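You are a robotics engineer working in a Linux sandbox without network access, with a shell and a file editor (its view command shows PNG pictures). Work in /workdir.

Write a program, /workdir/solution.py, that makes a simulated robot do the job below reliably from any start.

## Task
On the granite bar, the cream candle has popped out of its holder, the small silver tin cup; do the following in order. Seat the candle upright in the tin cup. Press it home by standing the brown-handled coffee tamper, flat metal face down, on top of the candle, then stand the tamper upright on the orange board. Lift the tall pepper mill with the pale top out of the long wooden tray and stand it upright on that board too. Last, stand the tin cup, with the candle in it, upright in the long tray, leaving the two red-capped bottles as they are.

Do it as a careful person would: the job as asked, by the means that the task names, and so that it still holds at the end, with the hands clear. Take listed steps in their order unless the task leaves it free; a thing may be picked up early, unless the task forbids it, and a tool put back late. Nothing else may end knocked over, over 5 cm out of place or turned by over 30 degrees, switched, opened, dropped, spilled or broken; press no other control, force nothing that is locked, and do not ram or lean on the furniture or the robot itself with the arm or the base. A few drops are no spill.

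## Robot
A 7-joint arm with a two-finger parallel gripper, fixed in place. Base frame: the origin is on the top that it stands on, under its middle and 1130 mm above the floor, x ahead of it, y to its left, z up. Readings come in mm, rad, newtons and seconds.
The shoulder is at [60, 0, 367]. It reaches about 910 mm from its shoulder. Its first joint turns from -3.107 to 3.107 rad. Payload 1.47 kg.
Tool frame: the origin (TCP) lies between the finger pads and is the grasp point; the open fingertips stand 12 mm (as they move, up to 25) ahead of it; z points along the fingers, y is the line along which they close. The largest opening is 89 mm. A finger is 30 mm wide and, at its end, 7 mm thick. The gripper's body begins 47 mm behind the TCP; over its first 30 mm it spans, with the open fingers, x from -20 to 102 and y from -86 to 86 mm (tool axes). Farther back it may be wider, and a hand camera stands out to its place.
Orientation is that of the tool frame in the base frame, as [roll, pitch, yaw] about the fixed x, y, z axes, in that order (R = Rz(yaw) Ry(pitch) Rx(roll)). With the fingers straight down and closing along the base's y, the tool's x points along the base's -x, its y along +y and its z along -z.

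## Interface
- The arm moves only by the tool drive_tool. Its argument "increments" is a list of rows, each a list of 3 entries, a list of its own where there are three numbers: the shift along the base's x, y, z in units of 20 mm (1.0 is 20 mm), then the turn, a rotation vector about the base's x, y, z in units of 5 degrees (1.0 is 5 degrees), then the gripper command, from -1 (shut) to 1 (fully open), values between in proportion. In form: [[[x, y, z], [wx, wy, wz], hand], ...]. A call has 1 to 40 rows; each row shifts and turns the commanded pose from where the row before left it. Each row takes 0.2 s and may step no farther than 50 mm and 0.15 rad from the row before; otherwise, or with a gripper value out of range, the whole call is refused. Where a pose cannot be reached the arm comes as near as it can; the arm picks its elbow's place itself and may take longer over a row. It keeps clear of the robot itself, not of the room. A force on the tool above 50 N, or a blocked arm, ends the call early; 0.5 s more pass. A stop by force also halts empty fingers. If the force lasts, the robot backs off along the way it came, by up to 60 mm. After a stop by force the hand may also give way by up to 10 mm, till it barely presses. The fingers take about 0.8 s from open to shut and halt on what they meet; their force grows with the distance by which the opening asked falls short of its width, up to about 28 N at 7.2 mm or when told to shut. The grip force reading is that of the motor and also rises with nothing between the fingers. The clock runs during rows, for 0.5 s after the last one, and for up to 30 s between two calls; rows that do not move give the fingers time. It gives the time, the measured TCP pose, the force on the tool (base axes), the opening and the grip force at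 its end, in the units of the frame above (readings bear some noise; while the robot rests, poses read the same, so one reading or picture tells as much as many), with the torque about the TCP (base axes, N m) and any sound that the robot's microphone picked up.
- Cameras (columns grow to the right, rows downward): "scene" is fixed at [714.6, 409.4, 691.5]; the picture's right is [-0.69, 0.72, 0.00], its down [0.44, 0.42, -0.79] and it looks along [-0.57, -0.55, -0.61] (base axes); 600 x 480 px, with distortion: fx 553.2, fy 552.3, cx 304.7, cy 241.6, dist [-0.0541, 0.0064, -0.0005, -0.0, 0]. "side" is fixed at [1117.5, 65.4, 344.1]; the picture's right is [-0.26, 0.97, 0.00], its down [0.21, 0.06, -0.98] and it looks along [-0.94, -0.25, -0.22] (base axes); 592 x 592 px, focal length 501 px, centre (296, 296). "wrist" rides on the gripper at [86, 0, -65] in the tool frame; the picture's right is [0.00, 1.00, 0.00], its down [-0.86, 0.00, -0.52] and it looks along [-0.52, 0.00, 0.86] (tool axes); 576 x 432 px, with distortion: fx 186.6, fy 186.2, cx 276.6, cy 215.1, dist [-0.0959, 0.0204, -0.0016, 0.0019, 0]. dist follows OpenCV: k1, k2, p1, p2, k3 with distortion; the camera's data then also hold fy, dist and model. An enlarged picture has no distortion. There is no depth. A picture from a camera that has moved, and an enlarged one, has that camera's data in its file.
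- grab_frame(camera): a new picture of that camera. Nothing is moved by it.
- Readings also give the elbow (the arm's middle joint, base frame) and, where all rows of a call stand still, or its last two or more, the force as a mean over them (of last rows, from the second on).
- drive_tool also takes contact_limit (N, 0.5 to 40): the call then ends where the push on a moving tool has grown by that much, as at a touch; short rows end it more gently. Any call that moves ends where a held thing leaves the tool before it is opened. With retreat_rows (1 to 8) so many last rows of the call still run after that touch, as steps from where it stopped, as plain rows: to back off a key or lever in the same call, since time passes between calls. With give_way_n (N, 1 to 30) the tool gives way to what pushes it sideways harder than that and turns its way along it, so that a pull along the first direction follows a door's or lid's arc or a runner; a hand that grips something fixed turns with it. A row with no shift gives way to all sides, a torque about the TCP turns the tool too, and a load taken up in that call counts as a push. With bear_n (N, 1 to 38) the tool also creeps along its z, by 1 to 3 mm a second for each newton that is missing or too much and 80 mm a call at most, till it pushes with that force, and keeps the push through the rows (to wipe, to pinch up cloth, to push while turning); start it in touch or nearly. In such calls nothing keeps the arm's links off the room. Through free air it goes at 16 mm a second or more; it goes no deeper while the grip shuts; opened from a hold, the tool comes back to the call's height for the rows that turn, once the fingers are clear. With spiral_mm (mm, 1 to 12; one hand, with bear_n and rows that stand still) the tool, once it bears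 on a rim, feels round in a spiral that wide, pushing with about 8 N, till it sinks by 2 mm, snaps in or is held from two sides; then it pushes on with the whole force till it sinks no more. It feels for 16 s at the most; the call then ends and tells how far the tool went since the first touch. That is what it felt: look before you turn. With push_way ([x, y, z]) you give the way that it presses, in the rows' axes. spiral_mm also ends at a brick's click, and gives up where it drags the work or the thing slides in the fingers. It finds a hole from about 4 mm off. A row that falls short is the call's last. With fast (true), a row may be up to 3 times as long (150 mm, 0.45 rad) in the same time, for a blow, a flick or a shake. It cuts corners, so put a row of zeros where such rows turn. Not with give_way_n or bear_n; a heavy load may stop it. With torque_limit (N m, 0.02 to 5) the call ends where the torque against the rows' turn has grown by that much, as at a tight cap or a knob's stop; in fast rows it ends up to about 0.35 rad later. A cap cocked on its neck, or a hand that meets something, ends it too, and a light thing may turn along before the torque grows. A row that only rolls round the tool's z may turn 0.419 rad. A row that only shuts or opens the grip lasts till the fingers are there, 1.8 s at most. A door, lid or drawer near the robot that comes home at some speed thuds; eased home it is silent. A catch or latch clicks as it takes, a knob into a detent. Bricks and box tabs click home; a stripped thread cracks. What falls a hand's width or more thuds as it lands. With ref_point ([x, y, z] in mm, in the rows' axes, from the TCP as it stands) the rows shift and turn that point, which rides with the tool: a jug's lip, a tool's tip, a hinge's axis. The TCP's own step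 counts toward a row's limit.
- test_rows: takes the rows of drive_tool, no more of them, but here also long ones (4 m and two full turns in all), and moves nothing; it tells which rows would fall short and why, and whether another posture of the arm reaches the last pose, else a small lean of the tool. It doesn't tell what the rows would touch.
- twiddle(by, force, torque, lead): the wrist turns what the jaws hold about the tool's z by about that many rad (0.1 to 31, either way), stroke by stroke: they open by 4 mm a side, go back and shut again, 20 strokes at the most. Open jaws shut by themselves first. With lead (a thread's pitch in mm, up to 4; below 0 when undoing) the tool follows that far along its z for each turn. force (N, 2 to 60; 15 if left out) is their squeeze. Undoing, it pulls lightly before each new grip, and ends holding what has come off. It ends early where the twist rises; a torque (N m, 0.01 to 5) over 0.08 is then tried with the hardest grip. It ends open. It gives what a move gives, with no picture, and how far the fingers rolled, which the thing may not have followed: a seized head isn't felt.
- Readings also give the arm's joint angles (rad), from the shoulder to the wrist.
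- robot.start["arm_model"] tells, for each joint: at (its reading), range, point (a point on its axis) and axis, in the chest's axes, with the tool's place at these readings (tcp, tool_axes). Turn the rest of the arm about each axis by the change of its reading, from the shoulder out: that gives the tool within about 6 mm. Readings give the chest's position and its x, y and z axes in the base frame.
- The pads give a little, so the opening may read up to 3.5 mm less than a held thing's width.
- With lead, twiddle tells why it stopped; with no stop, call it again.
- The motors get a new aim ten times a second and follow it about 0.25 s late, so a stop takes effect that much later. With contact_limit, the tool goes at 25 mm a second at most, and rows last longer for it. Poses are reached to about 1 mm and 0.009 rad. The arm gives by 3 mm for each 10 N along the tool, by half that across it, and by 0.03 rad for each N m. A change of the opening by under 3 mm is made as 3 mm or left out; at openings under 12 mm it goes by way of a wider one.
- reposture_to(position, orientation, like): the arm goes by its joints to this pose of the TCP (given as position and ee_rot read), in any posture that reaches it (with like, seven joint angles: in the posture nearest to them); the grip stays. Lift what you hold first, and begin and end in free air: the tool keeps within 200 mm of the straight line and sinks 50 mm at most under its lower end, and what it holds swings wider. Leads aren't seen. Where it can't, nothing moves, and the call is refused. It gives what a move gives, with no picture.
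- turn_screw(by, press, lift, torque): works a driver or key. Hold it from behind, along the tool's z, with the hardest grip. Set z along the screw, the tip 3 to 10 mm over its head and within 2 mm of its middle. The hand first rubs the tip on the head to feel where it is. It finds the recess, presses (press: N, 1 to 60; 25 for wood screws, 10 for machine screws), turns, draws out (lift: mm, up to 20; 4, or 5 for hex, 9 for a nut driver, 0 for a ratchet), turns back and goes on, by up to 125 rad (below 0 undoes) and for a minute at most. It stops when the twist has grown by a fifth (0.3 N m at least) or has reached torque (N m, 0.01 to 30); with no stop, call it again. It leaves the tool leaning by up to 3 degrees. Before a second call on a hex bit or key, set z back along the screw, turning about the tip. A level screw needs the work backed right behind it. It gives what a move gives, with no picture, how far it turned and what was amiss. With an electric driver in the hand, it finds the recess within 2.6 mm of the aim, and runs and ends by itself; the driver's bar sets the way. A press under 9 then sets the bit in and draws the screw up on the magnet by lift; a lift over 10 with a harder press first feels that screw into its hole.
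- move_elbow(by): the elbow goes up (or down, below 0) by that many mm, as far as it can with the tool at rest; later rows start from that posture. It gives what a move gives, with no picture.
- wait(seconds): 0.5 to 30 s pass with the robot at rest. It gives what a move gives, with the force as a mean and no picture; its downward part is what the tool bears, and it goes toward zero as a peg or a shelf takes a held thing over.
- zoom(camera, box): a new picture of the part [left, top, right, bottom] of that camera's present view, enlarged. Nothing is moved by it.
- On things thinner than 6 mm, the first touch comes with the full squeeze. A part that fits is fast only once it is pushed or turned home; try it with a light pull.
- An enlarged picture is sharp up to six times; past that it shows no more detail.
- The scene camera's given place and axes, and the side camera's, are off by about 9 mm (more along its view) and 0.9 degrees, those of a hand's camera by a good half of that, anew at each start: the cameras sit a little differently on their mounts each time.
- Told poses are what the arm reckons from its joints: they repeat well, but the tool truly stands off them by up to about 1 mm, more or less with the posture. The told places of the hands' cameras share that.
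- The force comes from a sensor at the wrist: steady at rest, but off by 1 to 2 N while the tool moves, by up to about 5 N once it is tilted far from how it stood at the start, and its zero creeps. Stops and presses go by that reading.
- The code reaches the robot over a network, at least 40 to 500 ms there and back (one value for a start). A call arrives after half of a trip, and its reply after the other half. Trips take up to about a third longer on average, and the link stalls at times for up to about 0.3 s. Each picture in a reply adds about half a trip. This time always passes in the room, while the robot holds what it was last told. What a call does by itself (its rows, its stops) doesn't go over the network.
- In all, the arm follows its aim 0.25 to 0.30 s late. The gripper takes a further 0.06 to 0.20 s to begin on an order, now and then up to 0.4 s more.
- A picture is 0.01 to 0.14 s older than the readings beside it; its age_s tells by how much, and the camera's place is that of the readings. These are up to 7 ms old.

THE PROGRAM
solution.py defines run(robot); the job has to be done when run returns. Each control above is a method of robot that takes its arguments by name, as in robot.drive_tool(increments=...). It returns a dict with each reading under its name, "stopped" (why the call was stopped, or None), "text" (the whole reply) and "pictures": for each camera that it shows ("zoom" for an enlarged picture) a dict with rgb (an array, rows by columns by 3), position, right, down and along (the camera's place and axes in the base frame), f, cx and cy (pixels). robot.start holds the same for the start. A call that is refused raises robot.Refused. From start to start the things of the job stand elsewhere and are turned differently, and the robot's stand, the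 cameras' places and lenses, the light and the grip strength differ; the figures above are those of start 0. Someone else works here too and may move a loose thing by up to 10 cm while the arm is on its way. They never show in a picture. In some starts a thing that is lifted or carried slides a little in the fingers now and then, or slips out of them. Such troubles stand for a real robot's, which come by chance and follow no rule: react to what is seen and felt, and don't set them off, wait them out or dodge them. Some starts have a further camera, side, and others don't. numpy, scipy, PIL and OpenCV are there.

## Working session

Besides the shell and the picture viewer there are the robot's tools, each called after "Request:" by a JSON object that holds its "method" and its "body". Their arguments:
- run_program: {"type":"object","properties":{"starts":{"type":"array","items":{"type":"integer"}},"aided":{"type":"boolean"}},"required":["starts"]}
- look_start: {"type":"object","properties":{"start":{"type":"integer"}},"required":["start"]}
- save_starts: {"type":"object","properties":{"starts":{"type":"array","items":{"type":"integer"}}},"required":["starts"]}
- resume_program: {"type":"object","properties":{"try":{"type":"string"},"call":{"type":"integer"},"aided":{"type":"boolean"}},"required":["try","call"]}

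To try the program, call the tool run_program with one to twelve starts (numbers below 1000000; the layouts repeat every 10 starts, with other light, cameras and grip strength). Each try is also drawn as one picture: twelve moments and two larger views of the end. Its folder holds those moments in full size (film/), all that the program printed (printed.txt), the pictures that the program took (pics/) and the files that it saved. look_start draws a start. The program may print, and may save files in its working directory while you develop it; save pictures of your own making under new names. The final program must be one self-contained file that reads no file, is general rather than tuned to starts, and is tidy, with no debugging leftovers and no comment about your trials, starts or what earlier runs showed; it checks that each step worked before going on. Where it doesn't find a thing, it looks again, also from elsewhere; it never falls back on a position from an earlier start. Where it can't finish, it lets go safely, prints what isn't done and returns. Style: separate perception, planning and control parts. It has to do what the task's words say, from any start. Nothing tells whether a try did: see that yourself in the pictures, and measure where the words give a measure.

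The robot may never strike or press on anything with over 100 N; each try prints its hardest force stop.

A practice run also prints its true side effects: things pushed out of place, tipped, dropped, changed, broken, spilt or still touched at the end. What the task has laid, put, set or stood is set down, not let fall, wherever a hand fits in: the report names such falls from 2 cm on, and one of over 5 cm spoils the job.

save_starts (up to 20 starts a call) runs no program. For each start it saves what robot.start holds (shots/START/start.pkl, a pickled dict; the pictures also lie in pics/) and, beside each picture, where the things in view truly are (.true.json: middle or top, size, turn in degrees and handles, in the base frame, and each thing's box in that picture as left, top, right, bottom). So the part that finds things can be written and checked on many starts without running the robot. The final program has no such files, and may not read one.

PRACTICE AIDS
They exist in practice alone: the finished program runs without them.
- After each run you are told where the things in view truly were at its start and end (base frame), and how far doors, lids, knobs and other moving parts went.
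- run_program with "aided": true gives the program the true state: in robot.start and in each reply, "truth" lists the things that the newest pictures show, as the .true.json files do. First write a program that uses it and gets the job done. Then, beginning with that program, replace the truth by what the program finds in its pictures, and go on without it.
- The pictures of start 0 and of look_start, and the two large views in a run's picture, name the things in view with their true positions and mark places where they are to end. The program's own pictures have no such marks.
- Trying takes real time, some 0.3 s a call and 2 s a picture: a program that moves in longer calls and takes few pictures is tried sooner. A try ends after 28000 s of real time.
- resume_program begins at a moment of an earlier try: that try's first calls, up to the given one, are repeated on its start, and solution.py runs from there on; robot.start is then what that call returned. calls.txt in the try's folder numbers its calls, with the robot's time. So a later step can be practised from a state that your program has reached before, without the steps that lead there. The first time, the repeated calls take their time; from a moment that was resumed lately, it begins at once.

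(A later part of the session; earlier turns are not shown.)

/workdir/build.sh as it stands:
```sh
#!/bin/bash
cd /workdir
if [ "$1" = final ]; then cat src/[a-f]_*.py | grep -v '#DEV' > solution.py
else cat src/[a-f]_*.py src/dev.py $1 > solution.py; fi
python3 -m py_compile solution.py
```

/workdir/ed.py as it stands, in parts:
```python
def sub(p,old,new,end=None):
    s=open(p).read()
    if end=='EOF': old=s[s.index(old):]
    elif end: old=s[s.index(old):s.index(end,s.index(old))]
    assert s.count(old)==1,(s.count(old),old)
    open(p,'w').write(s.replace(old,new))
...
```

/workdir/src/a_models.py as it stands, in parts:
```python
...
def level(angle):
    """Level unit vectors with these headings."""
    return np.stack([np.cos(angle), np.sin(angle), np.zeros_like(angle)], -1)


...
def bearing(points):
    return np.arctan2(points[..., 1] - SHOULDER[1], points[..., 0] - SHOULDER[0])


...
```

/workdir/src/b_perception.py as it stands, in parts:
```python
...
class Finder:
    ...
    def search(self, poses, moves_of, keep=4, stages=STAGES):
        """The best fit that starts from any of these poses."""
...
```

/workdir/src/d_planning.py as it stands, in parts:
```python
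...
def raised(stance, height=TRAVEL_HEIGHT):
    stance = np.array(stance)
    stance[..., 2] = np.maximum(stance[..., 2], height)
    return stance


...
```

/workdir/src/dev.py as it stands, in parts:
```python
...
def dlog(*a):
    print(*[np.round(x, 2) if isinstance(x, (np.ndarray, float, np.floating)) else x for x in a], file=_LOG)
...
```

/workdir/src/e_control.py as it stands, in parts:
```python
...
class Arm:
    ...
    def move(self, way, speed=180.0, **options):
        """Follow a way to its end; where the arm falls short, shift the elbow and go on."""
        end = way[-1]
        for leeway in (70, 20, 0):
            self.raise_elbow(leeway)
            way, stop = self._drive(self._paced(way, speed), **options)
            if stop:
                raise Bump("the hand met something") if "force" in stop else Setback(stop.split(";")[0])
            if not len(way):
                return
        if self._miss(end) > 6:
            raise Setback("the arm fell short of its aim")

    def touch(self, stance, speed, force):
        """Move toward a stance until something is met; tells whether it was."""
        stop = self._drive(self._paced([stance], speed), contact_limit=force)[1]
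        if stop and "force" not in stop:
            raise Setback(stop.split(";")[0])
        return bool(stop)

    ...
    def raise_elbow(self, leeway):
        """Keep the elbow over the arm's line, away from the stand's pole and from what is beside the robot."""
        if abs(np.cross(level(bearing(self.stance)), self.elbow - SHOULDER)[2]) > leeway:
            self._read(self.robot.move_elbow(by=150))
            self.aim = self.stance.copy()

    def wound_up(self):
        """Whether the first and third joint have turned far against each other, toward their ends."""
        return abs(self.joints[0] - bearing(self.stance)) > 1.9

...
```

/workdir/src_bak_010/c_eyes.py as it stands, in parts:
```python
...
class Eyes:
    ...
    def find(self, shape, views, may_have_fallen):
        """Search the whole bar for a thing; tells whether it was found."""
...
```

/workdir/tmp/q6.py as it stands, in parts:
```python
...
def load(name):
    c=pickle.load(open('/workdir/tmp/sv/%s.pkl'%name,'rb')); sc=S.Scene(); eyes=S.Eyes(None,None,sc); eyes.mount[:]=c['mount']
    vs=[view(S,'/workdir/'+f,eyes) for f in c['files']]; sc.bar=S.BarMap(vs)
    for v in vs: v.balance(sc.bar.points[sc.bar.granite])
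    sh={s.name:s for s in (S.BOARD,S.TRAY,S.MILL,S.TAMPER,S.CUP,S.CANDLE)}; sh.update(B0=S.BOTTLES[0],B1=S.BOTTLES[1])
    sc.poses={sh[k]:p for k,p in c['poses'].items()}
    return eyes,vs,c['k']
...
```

Request:
{"method": "resume_program", "body": {"try": "020_start41", "call": 163}}

```text
start 41: the program ran to its end; ended at 355 s after 10 calls; force stops 0; side effects: pepper mill is still touched; picture: runs/022_start41/film.png
truly, at the start (base frame, mm): candle middle [466.0, -248.0, 35.0], turned 126.0 degrees; tin cup middle [118.0, -263.0, 25.0], turned 137.0 degrees; tamper middle [418.0, 211.0, 43.0], turned 102.0 degrees; orange board middle [294.0, 11.0, 2.0], turned -71.0 degrees; pepper pot middle [271.0, -400.0, 136.0], turned 90.0 degrees; wooden tray middle [270.0, -480.0, 31.0], turned 90.0 degrees; vinegar bottle middle [271.0, -495.0, 130.0], turned -105.0 degrees; vinegar bottle middle [271.0, -575.0, 130.0], turned -143.0 degrees; straw mat middle [301.0, -468.0, 2.0], its own corners [[403.0, -703.0, 2.0], [401.0, -246.0, 2.0], [204.0, -237.0, 2.0], [206.0, -694.0, 2.0]], 100% lying open; napkin dispenser middle [290.0, -825.0, 75.0], turned 0.0 degrees
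truly, at the end (base frame, mm): candle middle [118.0, -264.0, 39.0], turned 127.0 degrees; tin cup middle [118.0, -264.0, 25.0], turned 137.0 degrees; tamper middle [369.0, 77.0, 47.0], turned 104.0 degrees; orange board middle [294.0, 11.0, 2.0], turned -71.0 degrees; pepper pot middle [273.0, -45.0, 139.0], turned 100.0 degrees; wooden tray middle [270.0, -480.0, 31.0], turned 90.0 degrees; microwave power dial middle [398.0, 321.0, 212.0], turned to 180.0 degrees (shut 0.0, open 180.0); microwave timer dial middle [398.0, 321.0, 106.0], turned to -0.0 degrees (shut 0.0, open 300.0); microwave door middle [159.0, 348.0, 154.0], turned to 0.0 degrees (shut 0.0, open 100.0)
truly, parts that move: microwave power dial turns from 0 (shut) to 180 (open) degrees: 180 at the start, 180 to 180 on the way, 180 at the end; microwave timer dial turns from 0 (shut) to 300 (open) degrees: -0 at the start, -0 to -0 on the way, -0 at the end; microwave door turns from 0 (shut) to 100 (open) degrees: 0 at the start, 0 to 0 on the way, 0 at the end
start [271.1, -44.7, 224.5] [-0.897, -0.799, 0.689, 2.859, 0.501, 1.194, -0.311] [-26.8, 163.0, 599.9] ["out of reach, approached as far as the arm can: row 1 (row 1: the arm would meet the robot's body; short by 3.0 mm and 0.0 rad)"]
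150 [271.0, -44.7, 224.4] [-0.897, -0.799, 0.689, 2.859, 0.501, 1.194, -0.311] [-26.8, 163.0, 599.9] ['out of reach, approached as far as the arm can: row 1']
    would fall short: row 1, 2, 3 (row 1: the arm would meet the robot's body; short by 37.0 mm and 0.0 rad; another posture of the arm reaches the last pose)
-20 [271.1, -44.7, 224.4] [-0.939, -0.822, 0.73, 2.855, 0.532, 1.211, -0.34] [-22.9, 172.1, 594.9] []
    would fall short: row 1, 2, 3 (row 1: the arm would meet the robot's body; short by 35.0 mm and 0.0 rad; another posture of the arm reaches the last pose)
-20 [271.1, -44.7, 224.4] [-0.939, -0.822, 0.73, 2.855, 0.532, 1.211, -0.34] [-22.9, 172.1, 594.9] []
    would fall short: row 1, 2, 3 (row 1: the arm would meet the robot's body; short by 35.0 mm and 0.0 rad; another posture of the arm reaches the last pose)
-40 [271.1, -44.7, 224.4] [-0.939, -0.822, 0.73, 2.855, 0.532, 1.211, -0.34] [-22.9, 172.1, 594.9] ['out of reach, approached as far as the arm can: row 1']
    would fall short: row 1, 2, 3 (row 1: the arm would meet the robot's body; short by 35.0 mm and 0.0 rad; another posture of the arm reaches the last pose)
150 [271.2, -44.6, 224.7] [-0.906, -0.805, 0.698, 2.857, 0.508, 1.197, -0.318] [-26.1, 164.8, 599.0] ['out of reach, approached as far as the arm can: row 1']
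    would fall short: row 1, 2, 3 (row 1: the arm would meet the robot's body; short by 39.0 mm and 0.0 rad; another posture of the arm reaches the last pose)
```

Request:
{"method": "resume_program", "body": {"try": "020_start41", "call": 158}}

```text
start 41: the program ran to its end; ended at 350 s after 10 calls; force stops 0; side effects: pepper mill is still touched; picture: runs/023_start41/film.png
truly, at the start (base frame, mm): candle middle [466.0, -248.0, 35.0], turned 126.0 degrees; tin cup middle [118.0, -263.0, 25.0], turned 137.0 degrees; tamper middle [418.0, 211.0, 43.0], turned 102.0 degrees; orange board middle [294.0, 11.0, 2.0], turned -71.0 degrees; pepper pot middle [271.0, -400.0, 136.0], turned 90.0 degrees; wooden tray middle [270.0, -480.0, 31.0], turned 90.0 degrees; vinegar bottle middle [271.0, -495.0, 130.0], turned -105.0 degrees; vinegar bottle middle [271.0, -575.0, 130.0], turned -143.0 degrees; straw mat middle [301.0, -468.0, 2.0], its own corners [[403.0, -703.0, 2.0], [401.0, -246.0, 2.0], [204.0, -237.0, 2.0], [206.0, -694.0, 2.0]], 100% lying open; napkin dispenser middle [290.0, -825.0, 75.0], turned 0.0 degrees
truly, at the end (base frame, mm): candle middle [118.0, -264.0, 39.0], turned 127.0 degrees; tin cup middle [118.0, -264.0, 25.0], turned 137.0 degrees; tamper middle [369.0, 77.0, 47.0], turned 104.0 degrees; orange board middle [294.0, 11.0, 2.0], turned -71.0 degrees; pepper pot middle [277.0, -133.0, 139.0], turned 95.0 degrees; wooden tray middle [270.0, -480.0, 31.0], turned 90.0 degrees; vinegar bottle middle [271.0, -495.0, 130.0], turned -105.0 degrees; straw mat middle [301.0, -468.0, 2.0], its own corners [[403.0, -703.0, 2.0], [401.0, -246.0, 2.0], [204.0, -237.0, 2.0], [206.0, -694.0, 2.0]],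 100% lying open
truly, parts that move: microwave power dial turns from 0 (shut) to 180 (open) degrees: 180 at the start, 180 to 180 on the way, 180 at the end; microwave timer dial turns from 0 (shut) to 300 (open) degrees: -0 at the start, -0 to -0 on the way, -0 at the end; microwave door turns from 0 (shut) to 100 (open) degrees: 0 at the start, 0 to 0 on the way, 0 at the end; bottle cooler left lid slides from 0 (shut) to 470 (open) mm: 460 at the start, 460 to 460 on the way, 460 at the end; bottle cooler right lid slides from 0 (shut) to 470 (open) mm: 0 at the start, 0 to 0 on the way, 0 at the end
start [276.1, -132.5, 224.8] [-1.012, -0.524, 0.489, 2.765, 0.237, 1.038, -0.312] [25.2, 103.0, 643.9] []
150 [276.0, -132.7, 224.7] [-0.862, -0.492, 0.335, 2.768, 0.148, 1.023, -0.237] [11.1, 83.2, 649.1] ['out of reach, approached as far as the arm can: row 1']
    every row is in reach
-20 [276.1, -132.7, 224.6] [-1.23, -0.597, 0.707, 2.754, 0.379, 1.079, -0.436] [48.1, 135.0, 632.2] []
    every row is in reach
-20 [276.4, -132.9, 224.9] [-1.417, -0.707, 0.885, 2.74, 0.525, 1.145, -0.565] [75.0, 168.8, 611.1] []
    every row is in reach
-40 [276.3, -132.8, 224.7] [-1.62, -0.909, 1.059, 2.716, 0.717, 1.286, -0.742] [116.0, 212.9, 566.8] []
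    every row is in reach
150 [275.7, -132.8, 224.6] [-0.756, -0.478, 0.22, 2.77, 0.096, 1.018, -0.197] [2.8, 70.1, 650.9] ['out of reach, approached as far as the arm can: row 1']
    every row is in reach
```

```bash
cd /workdir && ls runs/020_start41/pics | head -5; python3 - <<'E'
import json,numpy as np,glob
from scipy.spatial.transform import Rotation as R
p=json.load(open(sorted(glob.glob('runs/020_start41/pics/*scene.json'))[0]))
for u,v,z in ((425,166,20),(425,166,0)):
    d=np.array(p['along'])+np.array(p['right'])*(u-p['cx'])/p['f']+np.array(p['down'])*(v-p['cy'])/p['f']
    o=np.array(p['position']); print(o+d*(z-o[2])/d[2])
m={'at': [-1.20916, 0.08395, -0.03107, 2.02179, 0.00297, 1.03638, 1.89822],'point': [[60.0, 0.0, 0.0], [60.0, 0.0, 0.0], [68.7, -23.0, 292.0], [85.7, -72.5, 287.6], [193.9, -388.6, 179.7], [193.9, -388.6, 179.7], [218.4, -460.5, 82.6]], 'axis': [[0.0, 0.0, 1.0], [0.9353, 0.3537, 0.0], [0.0297, -0.0785, 0.9965], [0.9459, 0.3246, -0.0026], [0.278, -0.8141, -0.5098], [0.9463, 0.3232, -0.0001], [-0.0003, 0.0005, -1.0]],'tcp': [218.4, -460.4, -67.2]}
def fk(q):
    P=np.array(m['point']+[m['tcp']]);A=np.array(m['axis'])
    for i in range(7):
        r=R.from_rotvec(A[i]*(q[i]-m['at'][i])); P[i+1:]=P[i]+r.apply(P[i+1:]-P[i]); A[i+1:]=r.apply(A[i+1:]) if i<6 else A[i+1:]
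    return P+[0,0,367]
for q in ([-0.897, -0.799, 0.689, 2.859, 0.501, 1.194, -0.311],[-0.939, -0.822, 0.73, 2.855, 0.532, 1.211, -0.34],[-1.012, -0.524, 0.489, 2.765, 0.237, 1.038, -0.312]):
    print(np.round(fk(q)).tolist())
E
cat > solution.py <<'E'
import numpy as np, re
from scipy.spatial.transform import Rotation as R
def run(robot):
    p0 = np.array(robot.start["position"]); R0 = R.from_euler("xyz", robot.start["ee_rot"])
    out = open("log.txt", "w")
    def ax(h, lean, b):
        return R.from_rotvec(np.array([-np.sin(b), np.cos(b), 0]) * lean) * R.from_euler("z", h) * R.from_euler("x", np.pi)
    def rows(poses):
        o = []; p, r = p0, R0
        for q, s in poses:
            o.append([((q - p) / 20).tolist(), ((s * r.inv()).as_rotvec() / np.radians(5)).tolist(), 1]); p, r = q, s
        return o
    def P(r, b, z): return np.array([60 + r * np.cos(b), r * np.sin(b), z])
    b0 = np.arctan2(p0[1], p0[0] - 60); j7 = robot.start["joint angles"][6]; h0 = b0 - j7
    for b in (-1.6, -1.1, -0.7, -0.3, 0.1, 0.6):
        for lean in (-0.35, 0, 0.35):
            res = []
            for z in (60, 150, 225, 290, 350):
                rs = list(range(360, 100, -10))
                pre = [(P(400, b0 + (b - b0) * s, 300), ax(h0 + (b - h0) * s, 0, b)) for s in (0.25, 0.5, 0.75, 1)] + [(P(400, b, z), ax(b, lean, b))]
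                t = robot.test_rows(increments=rows(pre + [(P(r, b, z), ax(b, lean, b)) for r in rs]))["text"]
                k = re.search(r"row (\d+)", t)
                res.append((rs[int(k.group(1)) - 6] if k and int(k.group(1)) > 5 else t[:30], "B" if "body" in t else t[t.find("(row"):][8:50]))
            print(b, lean, res, file=out, flush=True)
E
```

```text
000_scene.json
000_scene.png
000_side.json
000_side.png
000_wrist.json
[-292.1048944   189.44141294   20.        ]
[-325.00533072  193.6212015     0.        ]
[[60.0, 0.0, 367.0], [60.0, 0.0, 367.0], [-71.0, 164.0, 571.0], [-27.0, 163.0, 600.0], [252.0, -13.0, 480.0], [252.0, -13.0, 480.0], [295.0, -54.0, 372.0], [271.0, -45.0, 224.0]]
[[60.0, 0.0, 367.0], [60.0, 0.0, 367.0], [-67.0, 173.0, 567.0], [-23.0, 172.0, 595.0], [253.0, -11.0, 480.0], [253.0, -11.0, 480.0], [295.0, -54.0, 372.0], [271.0, -45.0, 224.0]]
[[60.0, 0.0, 367.0], [60.0, 0.0, 367.0], [-18.0, 124.0, 621.0], [25.0, 103.0, 644.0], [261.0, -99.0, 480.0], [261.0, -99.0, 480.0], [300.0, -143.0, 372.0], [276.0, -132.0, 225.0]]
```

Request:
{"method": "run_program", "body": {"starts": [41], "aided": true}}

```text
start 41: the program ran to its end; ended at 14 s after 90 calls; force stops 0; side effects: none; picture: runs/024_start41/film.png
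truly, at the start (base frame, mm): candle middle [466.0, -248.0, 35.0], turned 126.0 degrees; tin cup middle [118.0, -263.0, 25.0], turned 137.0 degrees; tamper middle [418.0, 211.0, 43.0], turned 102.0 degrees; orange board middle [294.0, 11.0, 2.0], turned -71.0 degrees; pepper pot middle [271.0, -400.0, 136.0], turned 90.0 degrees; wooden tray middle [270.0, -480.0, 31.0], turned 90.0 degrees; vinegar bottle middle [271.0, -495.0, 130.0], turned -105.0 degrees; vinegar bottle middle [271.0, -575.0, 130.0], turned -143.0 degrees; straw mat middle [301.0, -468.0, 2.0], its own corners [[403.0, -703.0, 2.0], [401.0, -246.0, 2.0], [204.0, -237.0, 2.0], [206.0, -694.0, 2.0]], 100% lying open; napkin dispenser middle [290.0, -825.0, 75.0], turned 0.0 degrees
truly, at the end (base frame, mm): candle middle [466.0, -248.0, 35.0], turned 126.0 degrees; tin cup middle [118.0, -263.0, 25.0], turned 137.0 degrees; tamper middle [418.0, 211.0, 43.0], turned 102.0 degrees; orange board middle [294.0, 11.0, 2.0], turned -71.0 degrees; pepper pot middle [271.0, -400.0, 136.0], turned 90.0 degrees; wooden tray middle [270.0, -480.0, 31.0], turned 90.0 degrees; vinegar bottle middle [271.0, -495.0, 130.0], turned -105.0 degrees; vinegar bottle middle [271.0, -575.0, 130.0], turned -143.0 degrees; straw mat middle [301.0, -468.0, 2.0], its own corners [[403.0, -703.0, 2.0], [401.0, -246.0, 2.0], [204.0, -237.0, 2.0], [206.0, -694.0, 2.0]], 100% lying open; napkin dispenser middle [290.0, -825.0, 75.0], turned 0.0 degrees
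```

```bash
cd /workdir && cat runs/024_start41/log.txt | cut -c1-330; sed -n 1,110p src/a_models.py
```

```text
-1.6 -0.35 [(180, 'B'), (260, 'B'), (260, 'B'), (160, 'B'), (120, 'B')]
-1.6 0 [(140, 'B'), (200, 'B'), (120, 'B'), (120, 'B'), ('every row is in reach', '')]
-1.6 0.35 [(140, 'B'), ('every row is in reach', ''), ('every row is in reach', ''), ('every row is in reach', ''), ('every row is in reach', '')]
-1.1 -0.35 [(180, 'B'), (260, 'B'), (260, 'B'), (160, 'B'), (120, 'B')]
-1.1 0 [(130, 'B'), (170, ' joint 4 at its end (1 is at the shoulder)'), (120, 'B'), (120, 'B'), ('every row is in reach', '')]
-1.1 0.35 [(130, 'B'), ('every row is in reach', ''), ('every row is in reach', ''), ('every row is in reach', ''), ('every row is in reach', '')]
-0.7 -0.35 [(180, 'B'), (260, 'B'), (220, ' joint 2, 4 at its end (1 is at the should'), (160, 'B'), (130, 'B')]
-0.7 0 [(150, 'B'), (170, ' joint 4 at its end (1 is at the shoulder)'), (120, 'B'), (120, 'B'), ('every row is in reach', '')]
-0.7 0.35 [(150, 'B'), ('every row is in reach', ''), ('every row is in reach', ''), ('every row is in reach', ''), ('every row is in reach', '')]
-0.3 -0.35 [(180, 'B'), (260, 'B'), (220, ' joint 2, 4 at its end (1 is at the should'), (160, 'B'), (130, 'B')]
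-0.3 0 [(130, 'B'), (180, 'B'), (120, 'B'), (120, 'B'), ('every row is in reach', '')]
-0.3 0.35 [('every row is in reach', ''), ('every row is in reach', ''), ('every row is in reach', ''), ('every row is in reach', ''), ('every row is in reach', '')]
0.1 -0.35 [(180, 'B'), (260, 'B'), (220, ' joint 2, 4 at its end (1 is at the should'), (160, 'B'), (120, 'B')]
0.1 0 [(130, 'B'), (180, 'B'), (120, 'B'), (120, 'B'), ('every row is in reach', '')]
0.1 0.35 [('every row is in reach', ''), ('every row is in reach', ''), ('every row is in reach', ''), ('every row is in reach', ''), ('every row is in reach', '')]
0.6 -0.35 [(180, 'B'), (260, 'B'), (220, ' joint 2, 4 at its end (1 is at the should'), (160, 'B'), (130, 'B')]
0.6 0 [(150, 'B'), (180, 'B'), (120, 'B'), (120, 'B'), ('every row is in reach', '')]
0.6 0.35 [(140, 'B'), ('every row is in reach', ''), ('every row is in reach', ''), ('every row is in reach', ''), ('every row is in reach', '')]
"""Seat a candle in its tin cup, tamp it home, and tidy tamper, pepper mill and cup away.

The parts, in order: models of the things and the hand, perception, planning,
control, and the job itself. Lengths are in mm, angles in rad, forces in N.
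A pose of a thing is six numbers: its middle and the unit vector of its axis
(for board and tray, of the long side).
"""
import contextlib
import itertools
from functools import partial
from typing import NamedTuple

import cv2
import numpy as np
from scipy import ndimage
from scipy.optimize import least_squares
from scipy.spatial.transform import Rotation

UP = np.array([0.0, 0.0, 1.0])


class Setback(Exception):
    """A step did not go as planned; the scene has to be looked at afresh."""
    weight = 1  # how much patience it uses up
    deterrence = 4  # how much the stance in which it came about is shunned from then on


class Bump(Setback):
    """The hand or its load met something where free air was expected."""
    deterrence = 30


class DeadEnd(Setback):
    """A thing or a way to it was not found, which a further try is unlikely to change."""
    weight = 3


def unit(v):
    return v / np.maximum(np.linalg.norm(v, axis=-1, keepdims=True), 1e-9)


def wrap(angle):
    return (angle + np.pi) % (2 * np.pi) - np.pi


def level(angle):
    """Level unit vectors with these headings."""
    return np.stack([np.cos(angle), np.sin(angle), np.zeros_like(angle)], -1)


def swing(start, end):
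    """The smallest rotation that takes one unit vector to another."""
    normal = np.cross(start, end)
    return Rotation.from_rotvec(unit(normal) * np.arctan2(np.linalg.norm(normal), start @ end)).as_matrix()


def tilt(pose):
    return np.arccos(np.clip(pose[5], -1, 1))


def lattice(low, high, step):
    """A grid of points on the bar's plane."""
    x, y = np.meshgrid(np.arange(low[0], high[0], step), np.arange(low[1], high[1], step), indexing="ij")
    return np.dstack([x, y, np.zeros_like(x)]).astype(float)


def solid_distance(*excesses):
    """Signed distance to a solid, from how far a point lies beyond each pair of its faces."""
    excess = np.stack(excesses)
    return np.linalg.norm(np.maximum(excess, 0), axis=0) + np.minimum(excess.max(0), 0)


def climb(score, mean, spread, rounds, batch=96):
    """Cross-entropy search for the argument with the highest score; gives both."""
    random = np.random.default_rng(0)
    covariance = np.eye(len(mean)) * np.square(spread)
    best = mean
    for _ in range(rounds):
        tries = random.multivariate_normal(mean, covariance, batch)
        tries[:2] = best, mean
        scores = score(tries)
        elite = tries[np.argsort(-scores)[:batch // 8]]
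        covariance = 0.25 * covariance + 0.75 * (elite - mean).T @ (elite - mean) / len(elite)
        best, mean = elite[0], elite.mean(0)
    return best, scores.max()


# ======================================================================= models

class Round:
    """A turned thing.

    profile: (radius, height, how plainly that ring shows as a crease), up the outside.
    tints: (radius, height, colour) of rings within it that show in that colour.
    """

    def __init__(self, name, profile, tints=(), hollow=False):
        self.name, self.hollow = name, hollow
        self.radii, heights, self.creases = np.array(profile, float).T
        self.height, self.radius = heights.max(), self.radii.max()
        self.levels = heights - self.height / 2
        self.size = np.hypot(self.radius, self.height / 2)
        self.tints = [(r, z - self.height / 2, colour) for r, z, colour in tints]
        sides = unit(np.c_[np.diff(self.levels), -np.diff(self.radii)])
        self.normals = np.vstack([[0, -1], sides, [0, 1]])
        self.outer = len(profile) - hollow

    def standing(self, foot):
        return np.concatenate([foot + UP * self.height / 2, np.broadcast_to(UP, np.shape(foot))], -1)
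```

```bash
cd /workdir && grep -n "def tool_axes" -A22 src/a_models.py && grep -n "def roll_and_lean" -A8 src/a_models.py && grep -n "def bearing" -A6 src/a_models.py && cat ed.py src/t_again.py lg.sh
```

```text
332:def tool_axes(stance):
333-    """A stance of the hand is the TCP, the heading of the camera's side, and the roll and lean from straight down."""
334-    flat = np.reshape(stance, (-1, 6))
335-    turn = Rotation.from_rotvec(flat[:, 3:4] * UP) * Rotation.from_rotvec(np.c_[flat[:, 4:], np.zeros(len(flat))])
336-    return (turn.as_matrix() @ FINGERS_DOWN).reshape(np.shape(stance)[:-1] + (3, 3))
337-
338-
339-def roll_and_lean(upward):
340-    """The roll and lean at which this direction of the tool frame points up."""
341-    return Rotation.from_matrix(swing(FINGERS_DOWN @ upward, UP)).as_rotvec()[:2]
342-
343-
344-def bearing(points):
345-    return np.arctan2(points[..., 1] - SHOULDER[1], points[..., 0] - SHOULDER[0])
346-
347-
348-class Load:
349-    """A thing in the fingers: its pose in the tool frame, the opening that it leaves, and how it is to be set down."""
350-
351-    def __init__(self, shape, pose, stance, opening, upright):
352-        self.shape, self.opening = shape, opening
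353-        self.kept_attitude = None if upright else stance[4:]
354-        axes = tool_axes(stance) * [1, 0, 1]  # the fingers draw the thing into their middle plane
339:def roll_and_lean(upward):
340-    """The roll and lean at which this direction of the tool frame points up."""
341-    return Rotation.from_matrix(swing(FINGERS_DOWN @ upward, UP)).as_rotvec()[:2]
342-
343-
344-def bearing(points):
345-    return np.arctan2(points[..., 1] - SHOULDER[1], points[..., 0] - SHOULDER[0])
346-
347-
344:def bearing(points):
345-    return np.arctan2(points[..., 1] - SHOULDER[1], points[..., 0] - SHOULDER[0])
346-
347-
348-class Load:
349-    """A thing in the fingers: its pose in the tool frame, the opening that it leaves, and how it is to be set down."""
350-
def sub(p,old,new,end=None):
    s=open(p).read()
    if end=='EOF': old=s[s.index(old):]
    elif end: old=s[s.index(old):s.index(end,s.index(old))]
    assert s.count(old)==1,(s.count(old),old)
    open(p,'w').write(s.replace(old,new))
A,B,C,D,E,F=['src/'+n+'.py' for n in 'a_models b_perception c_eyes d_planning e_control f_job'.split()]
_fa = Eyes.find_all
def _find_all(s, views, may_have_fallen):
    if not hasattr(s, 'first'): s.first = len(views)
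    if not getattr(s, 'tested', False):
        if len(views) < s.first * 3: return ['test']
        s.tested = True
    return _fa(s, views, may_have_fallen)
Eyes.find_all = _find_all
#!/bin/bash
# brief view of a run's logs
for d in "$@"; do echo "== $d"; grep -E "^===|Traceback|Error|^cpu|left the tool|heard" $d/log.txt | cut -c1-${W:-150}; done
```

```bash
cd /workdir && python3 - <<'E'
from ed import *
sub(E,'''        for leeway in (70, 20, 0):
            self.raise_elbow(leeway)
''','''        for leeway, tip in ((70, 0), (20, 0), (0, 0.15), (0, 0.3)):
            if tip and self._leans_back():
                self._tip_outward(tip)
            self.raise_elbow(leeway / 2 if self._leans_back() else leeway)
''')
sub(E,'''    def wound_up(self):''','''    def _leans_back(self):
        return level(bearing(self.stance)) @ (self.elbow - SHOULDER) < -50

    def _tip_outward(self, angle):
        """Tip the wrist outward about the TCP, which draws a caught elbow off the stand's pole."""
        twist = self.aim[3] - bearing(self.aim)
        self.touch(self.aim + angle * np.array([0, 0, 0, 0, np.sin(twist), np.cos(twist)]), speed=25, force=3)

    def wound_up(self):''')
E
cat > src/t_pole.py <<'E'
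def _run(robot):
    job = Job(robot); arm = job.arm; arm.grip = -1.0
    def show(): dlog('   joints', arm.joints, arm.elbow, arm.stance)
    goal = arm.aim + [-8, 25, 0, 0, 0, 0]
    arm.move([goal], speed=70, contact_limit=2.5); show()
    arm.move([raised(goal)], speed=70); show()
E
./build.sh src/t_pole.py
```

```text
(no output)
```

Request:
{"method": "resume_program", "body": {"try": "020_start41", "call": 163, "aided": true}}

```text
start 41: the program ran to its end; ended at 363 s after 9 calls; force stops 0; side effects: pepper mill is still touched; picture: runs/025_start41/film.png
truly, at the start (base frame, mm): candle middle [466.0, -248.0, 35.0], turned 126.0 degrees; tin cup middle [118.0, -263.0, 25.0], turned 137.0 degrees; tamper middle [418.0, 211.0, 43.0], turned 102.0 degrees; orange board middle [294.0, 11.0, 2.0], turned -71.0 degrees; pepper pot middle [271.0, -400.0, 136.0], turned 90.0 degrees; wooden tray middle [270.0, -480.0, 31.0], turned 90.0 degrees; vinegar bottle middle [271.0, -495.0, 130.0], turned -105.0 degrees; vinegar bottle middle [271.0, -575.0, 130.0], turned -143.0 degrees; straw mat middle [301.0, -468.0, 2.0], its own corners [[403.0, -703.0, 2.0], [401.0, -246.0, 2.0], [204.0, -237.0, 2.0], [206.0, -694.0, 2.0]], 100% lying open; napkin dispenser middle [290.0, -825.0, 75.0], turned 0.0 degrees
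truly, at the end (base frame, mm): candle middle [118.0, -264.0, 39.0], turned 127.0 degrees; tin cup middle [118.0, -264.0, 25.0], turned 137.0 degrees; tamper middle [369.0, 77.0, 47.0], turned 104.0 degrees; orange board middle [294.0, 11.0, 2.0], turned -71.0 degrees; pepper pot middle [266.0, -21.0, 264.0], turned 100.0 degrees; wooden tray middle [270.0, -480.0, 31.0], turned 90.0 degrees; microwave power dial middle [398.0, 321.0, 212.0], turned to 180.0 degrees (shut 0.0, open 180.0); microwave door middle [159.0, 348.0, 154.0], turned to 0.0 degrees (shut 0.0, open 100.0); microwave timer dial middle [398.0, 321.0, 106.0], turned to -0.0 degrees (shut 0.0, open 300.0)
truly, parts that move: microwave power dial turns from 0 (shut) to 180 (open) degrees: 180 at the start, 180 to 180 on the way, 180 at the end; microwave timer dial turns from 0 (shut) to 300 (open) degrees: -0 at the start, -0 to -0 on the way, -0 at the end; microwave door turns from 0 (shut) to 100 (open) degrees: 0 at the start, 0 to 0 on the way, 0 at the end
```

```bash
cd /workdir && cut -c1-260 runs/025_start41/log.txt
```

```text
 #0 start 0  t 349.7 [271.1, -44.7, 224.5] F [0.3, 0.5, -2.9] w 63.2 21.0 ["out of reach, approached as far as the arm can: row 1 (row 1: the arm would meet the robot's body; short by 3."]
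      T candle [118.0, -264.0, 39.0] 0
      T tin cup [118.0, -264.0, 25.0] 0
      T tamper [369.0, 77.0, 47.0] 0
      T pepper pot [272.0, -45.0, 139.0] 0
      T orange board [294.0, 11.0, 2.0] 0
      T wooden tray [270.0, -480.0, 31.0] 0
 #1 move_e 0 {'by': 150} t 350.7 [271.0, -44.7, 224.4] F [0.2, 0.4, -2.9] w 63.2 20.7 ['out of reach, approached as far as the arm can: row 1']
 #2 drive_ 4 {'contact_limit': 2.5} t 351.6 [271.1, -44.7, 224.4] F [0.3, 0.4, -3.0] w 63.2 20.4 ["out of reach, approached as far as the arm can: row 1 (row 1: the arm would meet the robot's body; short by 5."]
 #3 move_e 0 {'by': 150} t 352.5 [271.1, -44.7, 224.4] F [0.2, 0.5, -3.0] w 63.2 20.9 ['out of reach, approached as far as the arm can: row 1']
 #4 drive_ 4 {'contact_limit': 2.5} t 353.4 [271.1, -44.7, 224.4] F [0.3, 0.4, -2.9] w 63.2 20.7 ["out of reach, approached as far as the arm can: row 1 (row 1: the arm would meet the robot's body; short by 6."]
 #5 drive_ 8 {'contact_limit': 3} t 355.7 [271.0, -43.7, 224.6] F [0.3, 0.4, -2.6] w 63.2 20.8 
      T pepper pot [260.0, -42.0, 140.0] 9
 #6 move_e 0 {'by': 150} t 357.1 [270.8, -43.8, 224.4] F [0.2, 0.6, -2.7] w 63.2 20.2 ['out of reach, approached as far as the arm can: row 1']
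      T pepper pot [260.0, -42.0, 139.0] 8
 #7 drive_ 6 {'contact_limit': 2.5} t 359.2 [263.1, -19.6, 224.8] F [0.0, 0.6, -2.7] w 63.2 20.4 
      T pepper pot [265.0, -21.0, 139.0] 0
   joints [-0.36 -0.72  0.24  2.91  0.21  1.12  0.05] [-80.1  66.1 621.2] [263.1  -19.6  224.8   -0.35  -0.     0.18]
 #8 move_e 0 {'by': 150} t 360.2 [263.3, -19.8, 224.9] F [0.1, 0.4, -2.7] w 63.2 20.8 ['out of reach, approached as far as the arm can: row 1']
 #9 drive_ 11  t 363.1 [263.8, -19.6, 350.1] F [0.2, 0.3, -2.5] w 63.2 20.7 
      T pepper pot [266.0, -21.0, 264.0] 0
   joints [-0.31 -0.83  0.13  2.61  0.11  1.53  0.11] [-111.    61.8  601.8] [263.8  -19.6  350.1   -0.36  -0.     0.17]
cpu 0.04
```

```bash
cd /workdir && ./build.sh && echo ok
```

```text
ok
```

Request:
{"method": "resume_program", "body": {"try": "020_start41", "call": 190, "aided": true}}

```text
start 41: the program ran to its end; ended at 675 s after 140 calls; force stops 0; side effects: none; picture: runs/026_start41/film.png
truly, at the start (base frame, mm): candle middle [466.0, -248.0, 35.0], turned 126.0 degrees; tin cup middle [118.0, -263.0, 25.0], turned 137.0 degrees; tamper middle [418.0, 211.0, 43.0], turned 102.0 degrees; orange board middle [294.0, 11.0, 2.0], turned -71.0 degrees; pepper pot middle [271.0, -400.0, 136.0], turned 90.0 degrees; wooden tray middle [270.0, -480.0, 31.0], turned 90.0 degrees; vinegar bottle middle [271.0, -495.0, 130.0], turned -105.0 degrees; vinegar bottle middle [271.0, -575.0, 130.0], turned -143.0 degrees; straw mat middle [301.0, -468.0, 2.0], its own corners [[403.0, -703.0, 2.0], [401.0, -246.0, 2.0], [204.0, -237.0, 2.0], [206.0, -694.0, 2.0]], 100% lying open; napkin dispenser middle [290.0, -825.0, 75.0], turned 0.0 degrees
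truly, at the end (base frame, mm): candle middle [274.0, -395.0, 51.0], turned -172.0 degrees; tin cup middle [274.0, -395.0, 38.0], turned -162.0 degrees; tamper middle [368.0, 77.0, 47.0], turned 106.0 degrees; orange board middle [294.0, 11.0, 2.0], turned -71.0 degrees; pepper pot middle [271.0, -45.0, 128.0], turned 126.0 degrees; wooden tray middle [270.0, -481.0, 31.0], turned 90.0 degrees; microwave power dial middle [398.0, 321.0, 212.0], turned to 180.0 degrees (shut 0.0, open 180.0); microwave timer dial middle [398.0, 321.0, 106.0], turned to -0.0 degrees (shut 0.0, open 300.0); microwave door middle [159.0, 348.0, 154.0], turned to 0.0 degrees (shut 0.0, open 100.0); rice packet middle [173.0, 490.0, 384.0], turned 0.0 degrees; dark plate middle [125.0, 490.0, 303.0], turned 90.0 degrees; salt packet middle [90.0, 490.0, 384.0], turned 0.0 degrees
truly, parts that move: microwave power dial turns from 0 (shut) to 180 (open) degrees: 180 at the start, 180 to 180 on the way, 180 at the end; microwave timer dial turns from 0 (shut) to 300 (open) degrees: -0 at the start, -0 to -0 on the way, -0 at the end; microwave door turns from 0 (shut) to 100 (open) degrees: 0 at the start, 0 to 0 on the way, 0 at the end; bottle cooler right lid slides from 0 (shut) to 470 (open) mm: 0 at the start, 0 to 0 on the way, 0 at the end; bottle cooler left lid slides from 0 (shut) to 470 (open) mm: 460 at the start, 460 to 460 on the way, 460 at the end
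The job is done.
```

Request:
{"method": "run_program", "body": {"starts": [41,31,38], "aided": true}}

```text
start 41: the program ran to its end; ended at 431 s after 211 calls; force stops 0; side effects: none; picture: runs/027_start41/film.png
truly, at the start (base frame, mm): candle middle [466.0, -248.0, 35.0], turned 126.0 degrees; tin cup middle [118.0, -263.0, 25.0], turned 137.0 degrees; tamper middle [418.0, 211.0, 43.0], turned 102.0 degrees; orange board middle [294.0, 11.0, 2.0], turned -71.0 degrees; pepper pot middle [271.0, -400.0, 136.0], turned 90.0 degrees; wooden tray middle [270.0, -480.0, 31.0], turned 90.0 degrees; vinegar bottle middle [271.0, -495.0, 130.0], turned -105.0 degrees; vinegar bottle middle [271.0, -575.0, 130.0], turned -143.0 degrees; straw mat middle [301.0, -468.0, 2.0], its own corners [[403.0, -703.0, 2.0], [401.0, -246.0, 2.0], [204.0, -237.0, 2.0], [206.0, -694.0, 2.0]], 100% lying open; napkin dispenser middle [290.0, -825.0, 75.0], turned 0.0 degrees
truly, at the end (base frame, mm): candle middle [274.0, -395.0, 51.0], turned -173.0 degrees; tin cup middle [273.0, -395.0, 38.0], turned -162.0 degrees; tamper middle [368.0, 77.0, 47.0], turned 104.0 degrees; orange board middle [294.0, 11.0, 2.0], turned -71.0 degrees; pepper pot middle [264.0, 1.0, 128.0], turned 105.0 degrees; wooden tray middle [271.0, -481.0, 31.0], turned 90.0 degrees; microwave power dial middle [398.0, 321.0, 212.0], turned to 180.0 degrees (shut 0.0, open 180.0); microwave timer dial middle [398.0, 321.0, 106.0], turned to -0.0 degrees (shut 0.0, open 300.0); microwave door middle [159.0, 348.0, 154.0], turned to 0.0 degrees (shut 0.0, open 100.0); rice packet middle [173.0, 490.0, 384.0], turned 0.0 degrees; dark plate middle [125.0, 490.0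, 303.0], turned 90.0 degrees; salt packet middle [90.0, 490.0, 384.0], turned 0.0 degrees
truly, parts that move: microwave power dial turns from 0 (shut) to 180 (open) degrees: 180 at the start, 180 to 180 on the way, 180 at the end; microwave timer dial turns from 0 (shut) to 300 (open) degrees: -0 at the start, -0 to -0 on the way, -0 at the end; microwave door turns from 0 (shut) to 100 (open) degrees: 0 at the start, 0 to 0 on the way, 0 at the end; bottle cooler left lid slides from 0 (shut) to 470 (open) mm: 460 at the start, 460 to 460 on the way, 460 at the end; bottle cooler right lid slides from 0 (shut) to 470 (open) mm: 0 at the start, 0 to 0 on the way, 0 at the end; microwave turntable turns from 0 (shut) to 90 (open) degrees: 0 at the start, 0 to 0 on the way, 0 at the end
The job is done.

start 31: the program ran to its end; ended at 577 s after 236 calls; force stops 0; side effects: none; picture: runs/027_start31/film.png
truly, at the start (base frame, mm): candle middle [466.0, -248.0, 35.0], turned 126.0 degrees; tin cup middle [118.0, -263.0, 25.0], turned 137.0 degrees; tamper middle [418.0, 211.0, 43.0], turned 102.0 degrees; orange board middle [294.0, 11.0, 2.0], turned -71.0 degrees; pepper pot middle [271.0, -400.0, 136.0], turned 90.0 degrees; wooden tray middle [270.0, -480.0, 31.0], turned 90.0 degrees; microwave power dial middle [398.0, 321.0, 212.0], turned to 180.0 degrees (shut 0.0, open 180.0); microwave timer dial middle [398.0, 321.0, 106.0], turned to -0.0 degrees (shut 0.0, open 300.0)
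truly, at the end (base frame, mm): candle middle [270.0, -395.0, 52.0], turned -174.0 degrees; tin cup middle [270.0, -395.0, 38.0], turned -163.0 degrees; tamper middle [369.0, 77.0, 47.0], turned 98.0 degrees; orange board middle [294.0, 11.0, 2.0], turned -71.0 degrees; pepper pot middle [263.0, 1.0, 128.0], turned 105.0 degrees; wooden tray middle [271.0, -481.0, 31.0], turned 90.0 degrees; microwave power dial middle [398.0, 321.0, 212.0], turned to 180.0 degrees (shut 0.0, open 180.0); microwave timer dial middle [398.0, 321.0, 106.0], turned to -0.0 degrees (shut 0.0, open 300.0); microwave door middle [159.0, 348.0, 154.0], turned to 0.0 degrees (shut 0.0, open 100.0); tea box middle [365.0, 500.0, 375.0], turned 10.0 degrees; rice packet middle [173.0, 490.0, 384.0], turned 0.0 degrees; dark plate middle [125.0, 490.0, 303.0], turned 90.0 degrees; salt packet middle [90.0, 490.0, 384.0], turned 0.0 degrees
truly, parts that move: microwave power dial turns from 0 (shut) to 180 (open) degrees: 180 at the start, 180 to 180 on the way, 180 at the end; microwave timer dial turns from 0 (shut) to 300 (open) degrees: -0 at the start, -0 to -0 on the way, -0 at the end; microwave door turns from 0 (shut) to 100 (open) degrees: 0 at the start, 0 to 0 on the way, 0 at the end; bottle cooler left lid slides from 0 (shut) to 470 (open) mm: 460 at the start, 460 to 460 on the way, 460 at the end; bottle cooler right lid slides from 0 (shut) to 470 (open) mm: 0 at the start, 0 to 0 on the way, 0 at the end; microwave turntable turns from 0 (shut) to 90 (open) degrees: 0 at the start, 0 to 0 on the way, 0 at the end
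Setback: the tamper is not where it was
The job is done.

start 38: the program ran to its end; ended at 571 s after 276 calls; force stops 0; side effects: none; picture: runs/027_start38/film.png
truly, at the start (base frame, mm): candle middle [436.0, -45.0, 35.0], turned 154.0 degrees; tin cup middle [302.0, -95.0, 25.0], turned -176.0 degrees; tamper middle [390.0, 316.0, 43.0], turned 131.0 degrees; orange board middle [340.0, 90.0, 2.0], turned 90.0 degrees; pepper pot middle [271.0, -300.0, 136.0], turned 90.0 degrees; wooden tray middle [270.0, -380.0, 31.0], turned 90.0 degrees; microwave power dial middle [398.0, 421.0, 212.0], turned to 180.0 degrees (shut 0.0, open 180.0); microwave timer dial middle [398.0, 421.0, 106.0], turned to -0.0 degrees (shut 0.0, open 300.0)
truly, at the end (base frame, mm): candle middle [270.0, -293.0, 52.0], turned 170.0 degrees; tin cup middle [270.0, -293.0, 38.0], turned -161.0 degrees; tamper middle [430.0, 126.0, 47.0], turned 173.0 degrees; orange board middle [340.0, 90.0, 2.0], turned 90.0 degrees; pepper pot middle [276.0, 99.0, 128.0], turned 92.0 degrees; wooden tray middle [270.0, -381.0, 31.0], turned 90.0 degrees; microwave power dial middle [398.0, 421.0, 212.0], turned to 180.0 degrees (shut 0.0, open 180.0); microwave door middle [159.0, 448.0, 154.0], turned to 0.0 degrees (shut 0.0, open 100.0); microwave timer dial middle [398.0, 421.0, 106.0], turned to -0.0 degrees (shut 0.0, open 300.0); rice packet middle [173.0, 590.0, 384.0], turned 0.0 degrees; dark plate middle [125.0, 590.0, 303.0], turned 90.0 degrees; salt packet middle [90.0, 590.0, 384.0], turned 0.0 degrees
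truly, parts that move: microwave power dial turns from 0 (shut) to 180 (open) degrees: 180 at the start, 180 to 180 on the way, 180 at the end; microwave timer dial turns from 0 (shut) to 300 (open) degrees: -0 at the start, -0 to -0 on the way, -0 at the end; microwave door turns from 0 (shut) to 100 (open) degrees: 0 at the start, 0 to 0 on the way, 0 at the end; bottle cooler right lid slides from 0 (shut) to 470 (open) mm: 0 at the start, 0 to 0 on the way, 0 at the end; bottle cooler left lid slides from 0 (shut) to 470 (open) mm: 460 at the start, 460 to 460 on the way, 460 at the end; microwave turntable turns from 0 (shut) to 90 (open) degrees: 0 at the start, 0 to 0 on the way, 0 at the end
Setback: the tamper slid in the fingers
Setback: stopped in row 7: the held thing left the tool
The job is done.
```

```bash
cd /workdir && for d in runs/026_start41 runs/027_*; do echo $d $(grep -c move_e $d/log.txt) body: $(grep -c "robot's body" $d/log.txt) repost: $(grep -c repost $d/log.txt); grep "drive_.*out of reach" $d/log.txt | cut -c1-230 | head -5; done; grep -n -B14 -A12 "left the tool" runs/027_start38/log.txt | cut -c1-170 | head -60
```

```text
runs/026_start41 13 body: 3 repost: 0
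 #2 drive_ 7  t 376.7 [274.6, -45.5, 227.2] F [0.1, 0.3, 0.2] w 88.4 0.1 ["out of reach, approached as far as the arm can: row 1 (row 1: the arm would meet the robot's body; short by 12"]
 #4 drive_ 7  t 378.5 [274.6, -45.5, 227.2] F [0.0, 0.3, 0.2] w 88.4 0.1 ["out of reach, approached as far as the arm can: row 1 (row 1: the arm would meet the robot's body; short by 12"]
runs/027_start31 24 body: 0 repost: 1
runs/027_start38 21 body: 0 repost: 0
runs/027_start41 19 body: 0 repost: 0
272-  refit tamper 0.6 0.25 ERR [ 1.2 -0.5 -0.5]
273-  refit cup with the candle 0.55 3.34 ERR [0.7 2.2 0.3]
274- #175 move_e 0 {'by': 150} t 380.2 [272.4, -301.6, 372.7] F [0.5, 0.6, -0.2] w 88.8 0.0 ['out of reach, approached as far as the arm can: row 1']
275- #176 drive_ 8 {'contact_limit': 6.0} t 383.9 [273.0, -301.0, 298.0] F [0.3, 0.8, -0.2] w 88.8 0.1 
276-  refit orange board 0.84 1.71 ERR [ 1.4 -1.2  0. ]
277-  refit long tray 0.67 1.8 ERR [ 3.2 -0.3  0. ]
278-  refit bottle 0.64 0.82 
279-  refit bottle 0.66 0.35 
280-  refit cup with the candle 0.59 3.71 ERR [0.4 2.5 0.3]
281-  refit pepper mill 0.68 1.63 ERR [ 0.  -0.4  0. ]
282- #179 drive_ 18 {'contact_limit': 6.0} t 388.7 [271.2, -300.1, 222.9] F [0.2, 0.6, -0.1] w 88.8 0.0 
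283- #180 drive_ 1  t 390.7 [271.3, -300.2, 223.3] F [0.02, 0.77, 0.25] w 63.3 21.4 
284-placings 0.81 [-29.9    0.     0.06]
285- #182 test every row is in reach
286: #183 drive_ 7  t 393.4 [271.5, -299.8, 289.8] F [0.2, 0.7, -0.2] w 8.7 2.9 ['stopped in row 7: the held thing left the tool; the commanded pose is now the measured o
287-      T pepper pot [268.0, -295.0, 136.0] 0
288:=== SETBACK stopped in row 7: the held thing left the tool
289- #184 drive_ 1  t 394.2 [271.6, -299.8, 289.7] F [0.09, 0.6, -0.14] w 0.0 17.4 
290- #185 drive_ 5  t 395.9 [270.9, -299.6, 364.8] F [0.1, 0.6, 0.0] w 0.0 17.4 
291- #186 drive_ 1  t 397.7 [271.0, -299.7, 365.2] F [0.05, 0.61, -0.12] w 88.8 0.1 
292- #187 move_e 0 {'by': 150} t 399.0 [271.0, -299.5, 364.9] F [-0.1, 0.4, -0.2] w 88.8 0.1 ['out of reach, approached as far as the arm can: row 1']
293- #188 drive_ 8  t 401.3 [300.6, -490.3, 350.1] F [-0.1, 0.6, -0.1] w 88.8 0.1 
294- #190 drive_ 8  t 403.8 [300.6, -290.0, 349.7] F [0.0, 0.7, -0.4] w 88.8 0.0 
295- #192 drive_ 8  t 406.6 [301.1, -89.7, 350.2] F [0.0, 0.4, -0.2] w 88.8 0.0 
296- #194 drive_ 8  t 409.1 [300.3, 109.7, 349.9] F [0.0, 0.7, -0.2] w 88.8 0.0 
297- #196 move_e 0 {'by': 150} t 410.4 [300.3, 109.8, 350.0] F [0.0, 0.6, -0.1] w 88.8 0.1 ['out of reach, approached as far as the arm can: row 1']
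298- #197 drive_ 7  t 412.4 [299.7, 261.5, 349.8] F [0.0, 0.5, -0.1] w 88.8 0.1 
299-find orange board [341.42  90.64   2.     1.     0.     0.  ] 0.92 ERR [1.4 0.6 0. ]
300-find long tray [ 270.52 -378.34   31.      0.01    1.      0.  ] 0.56 ERR [0.5 1.7 0. ]
```

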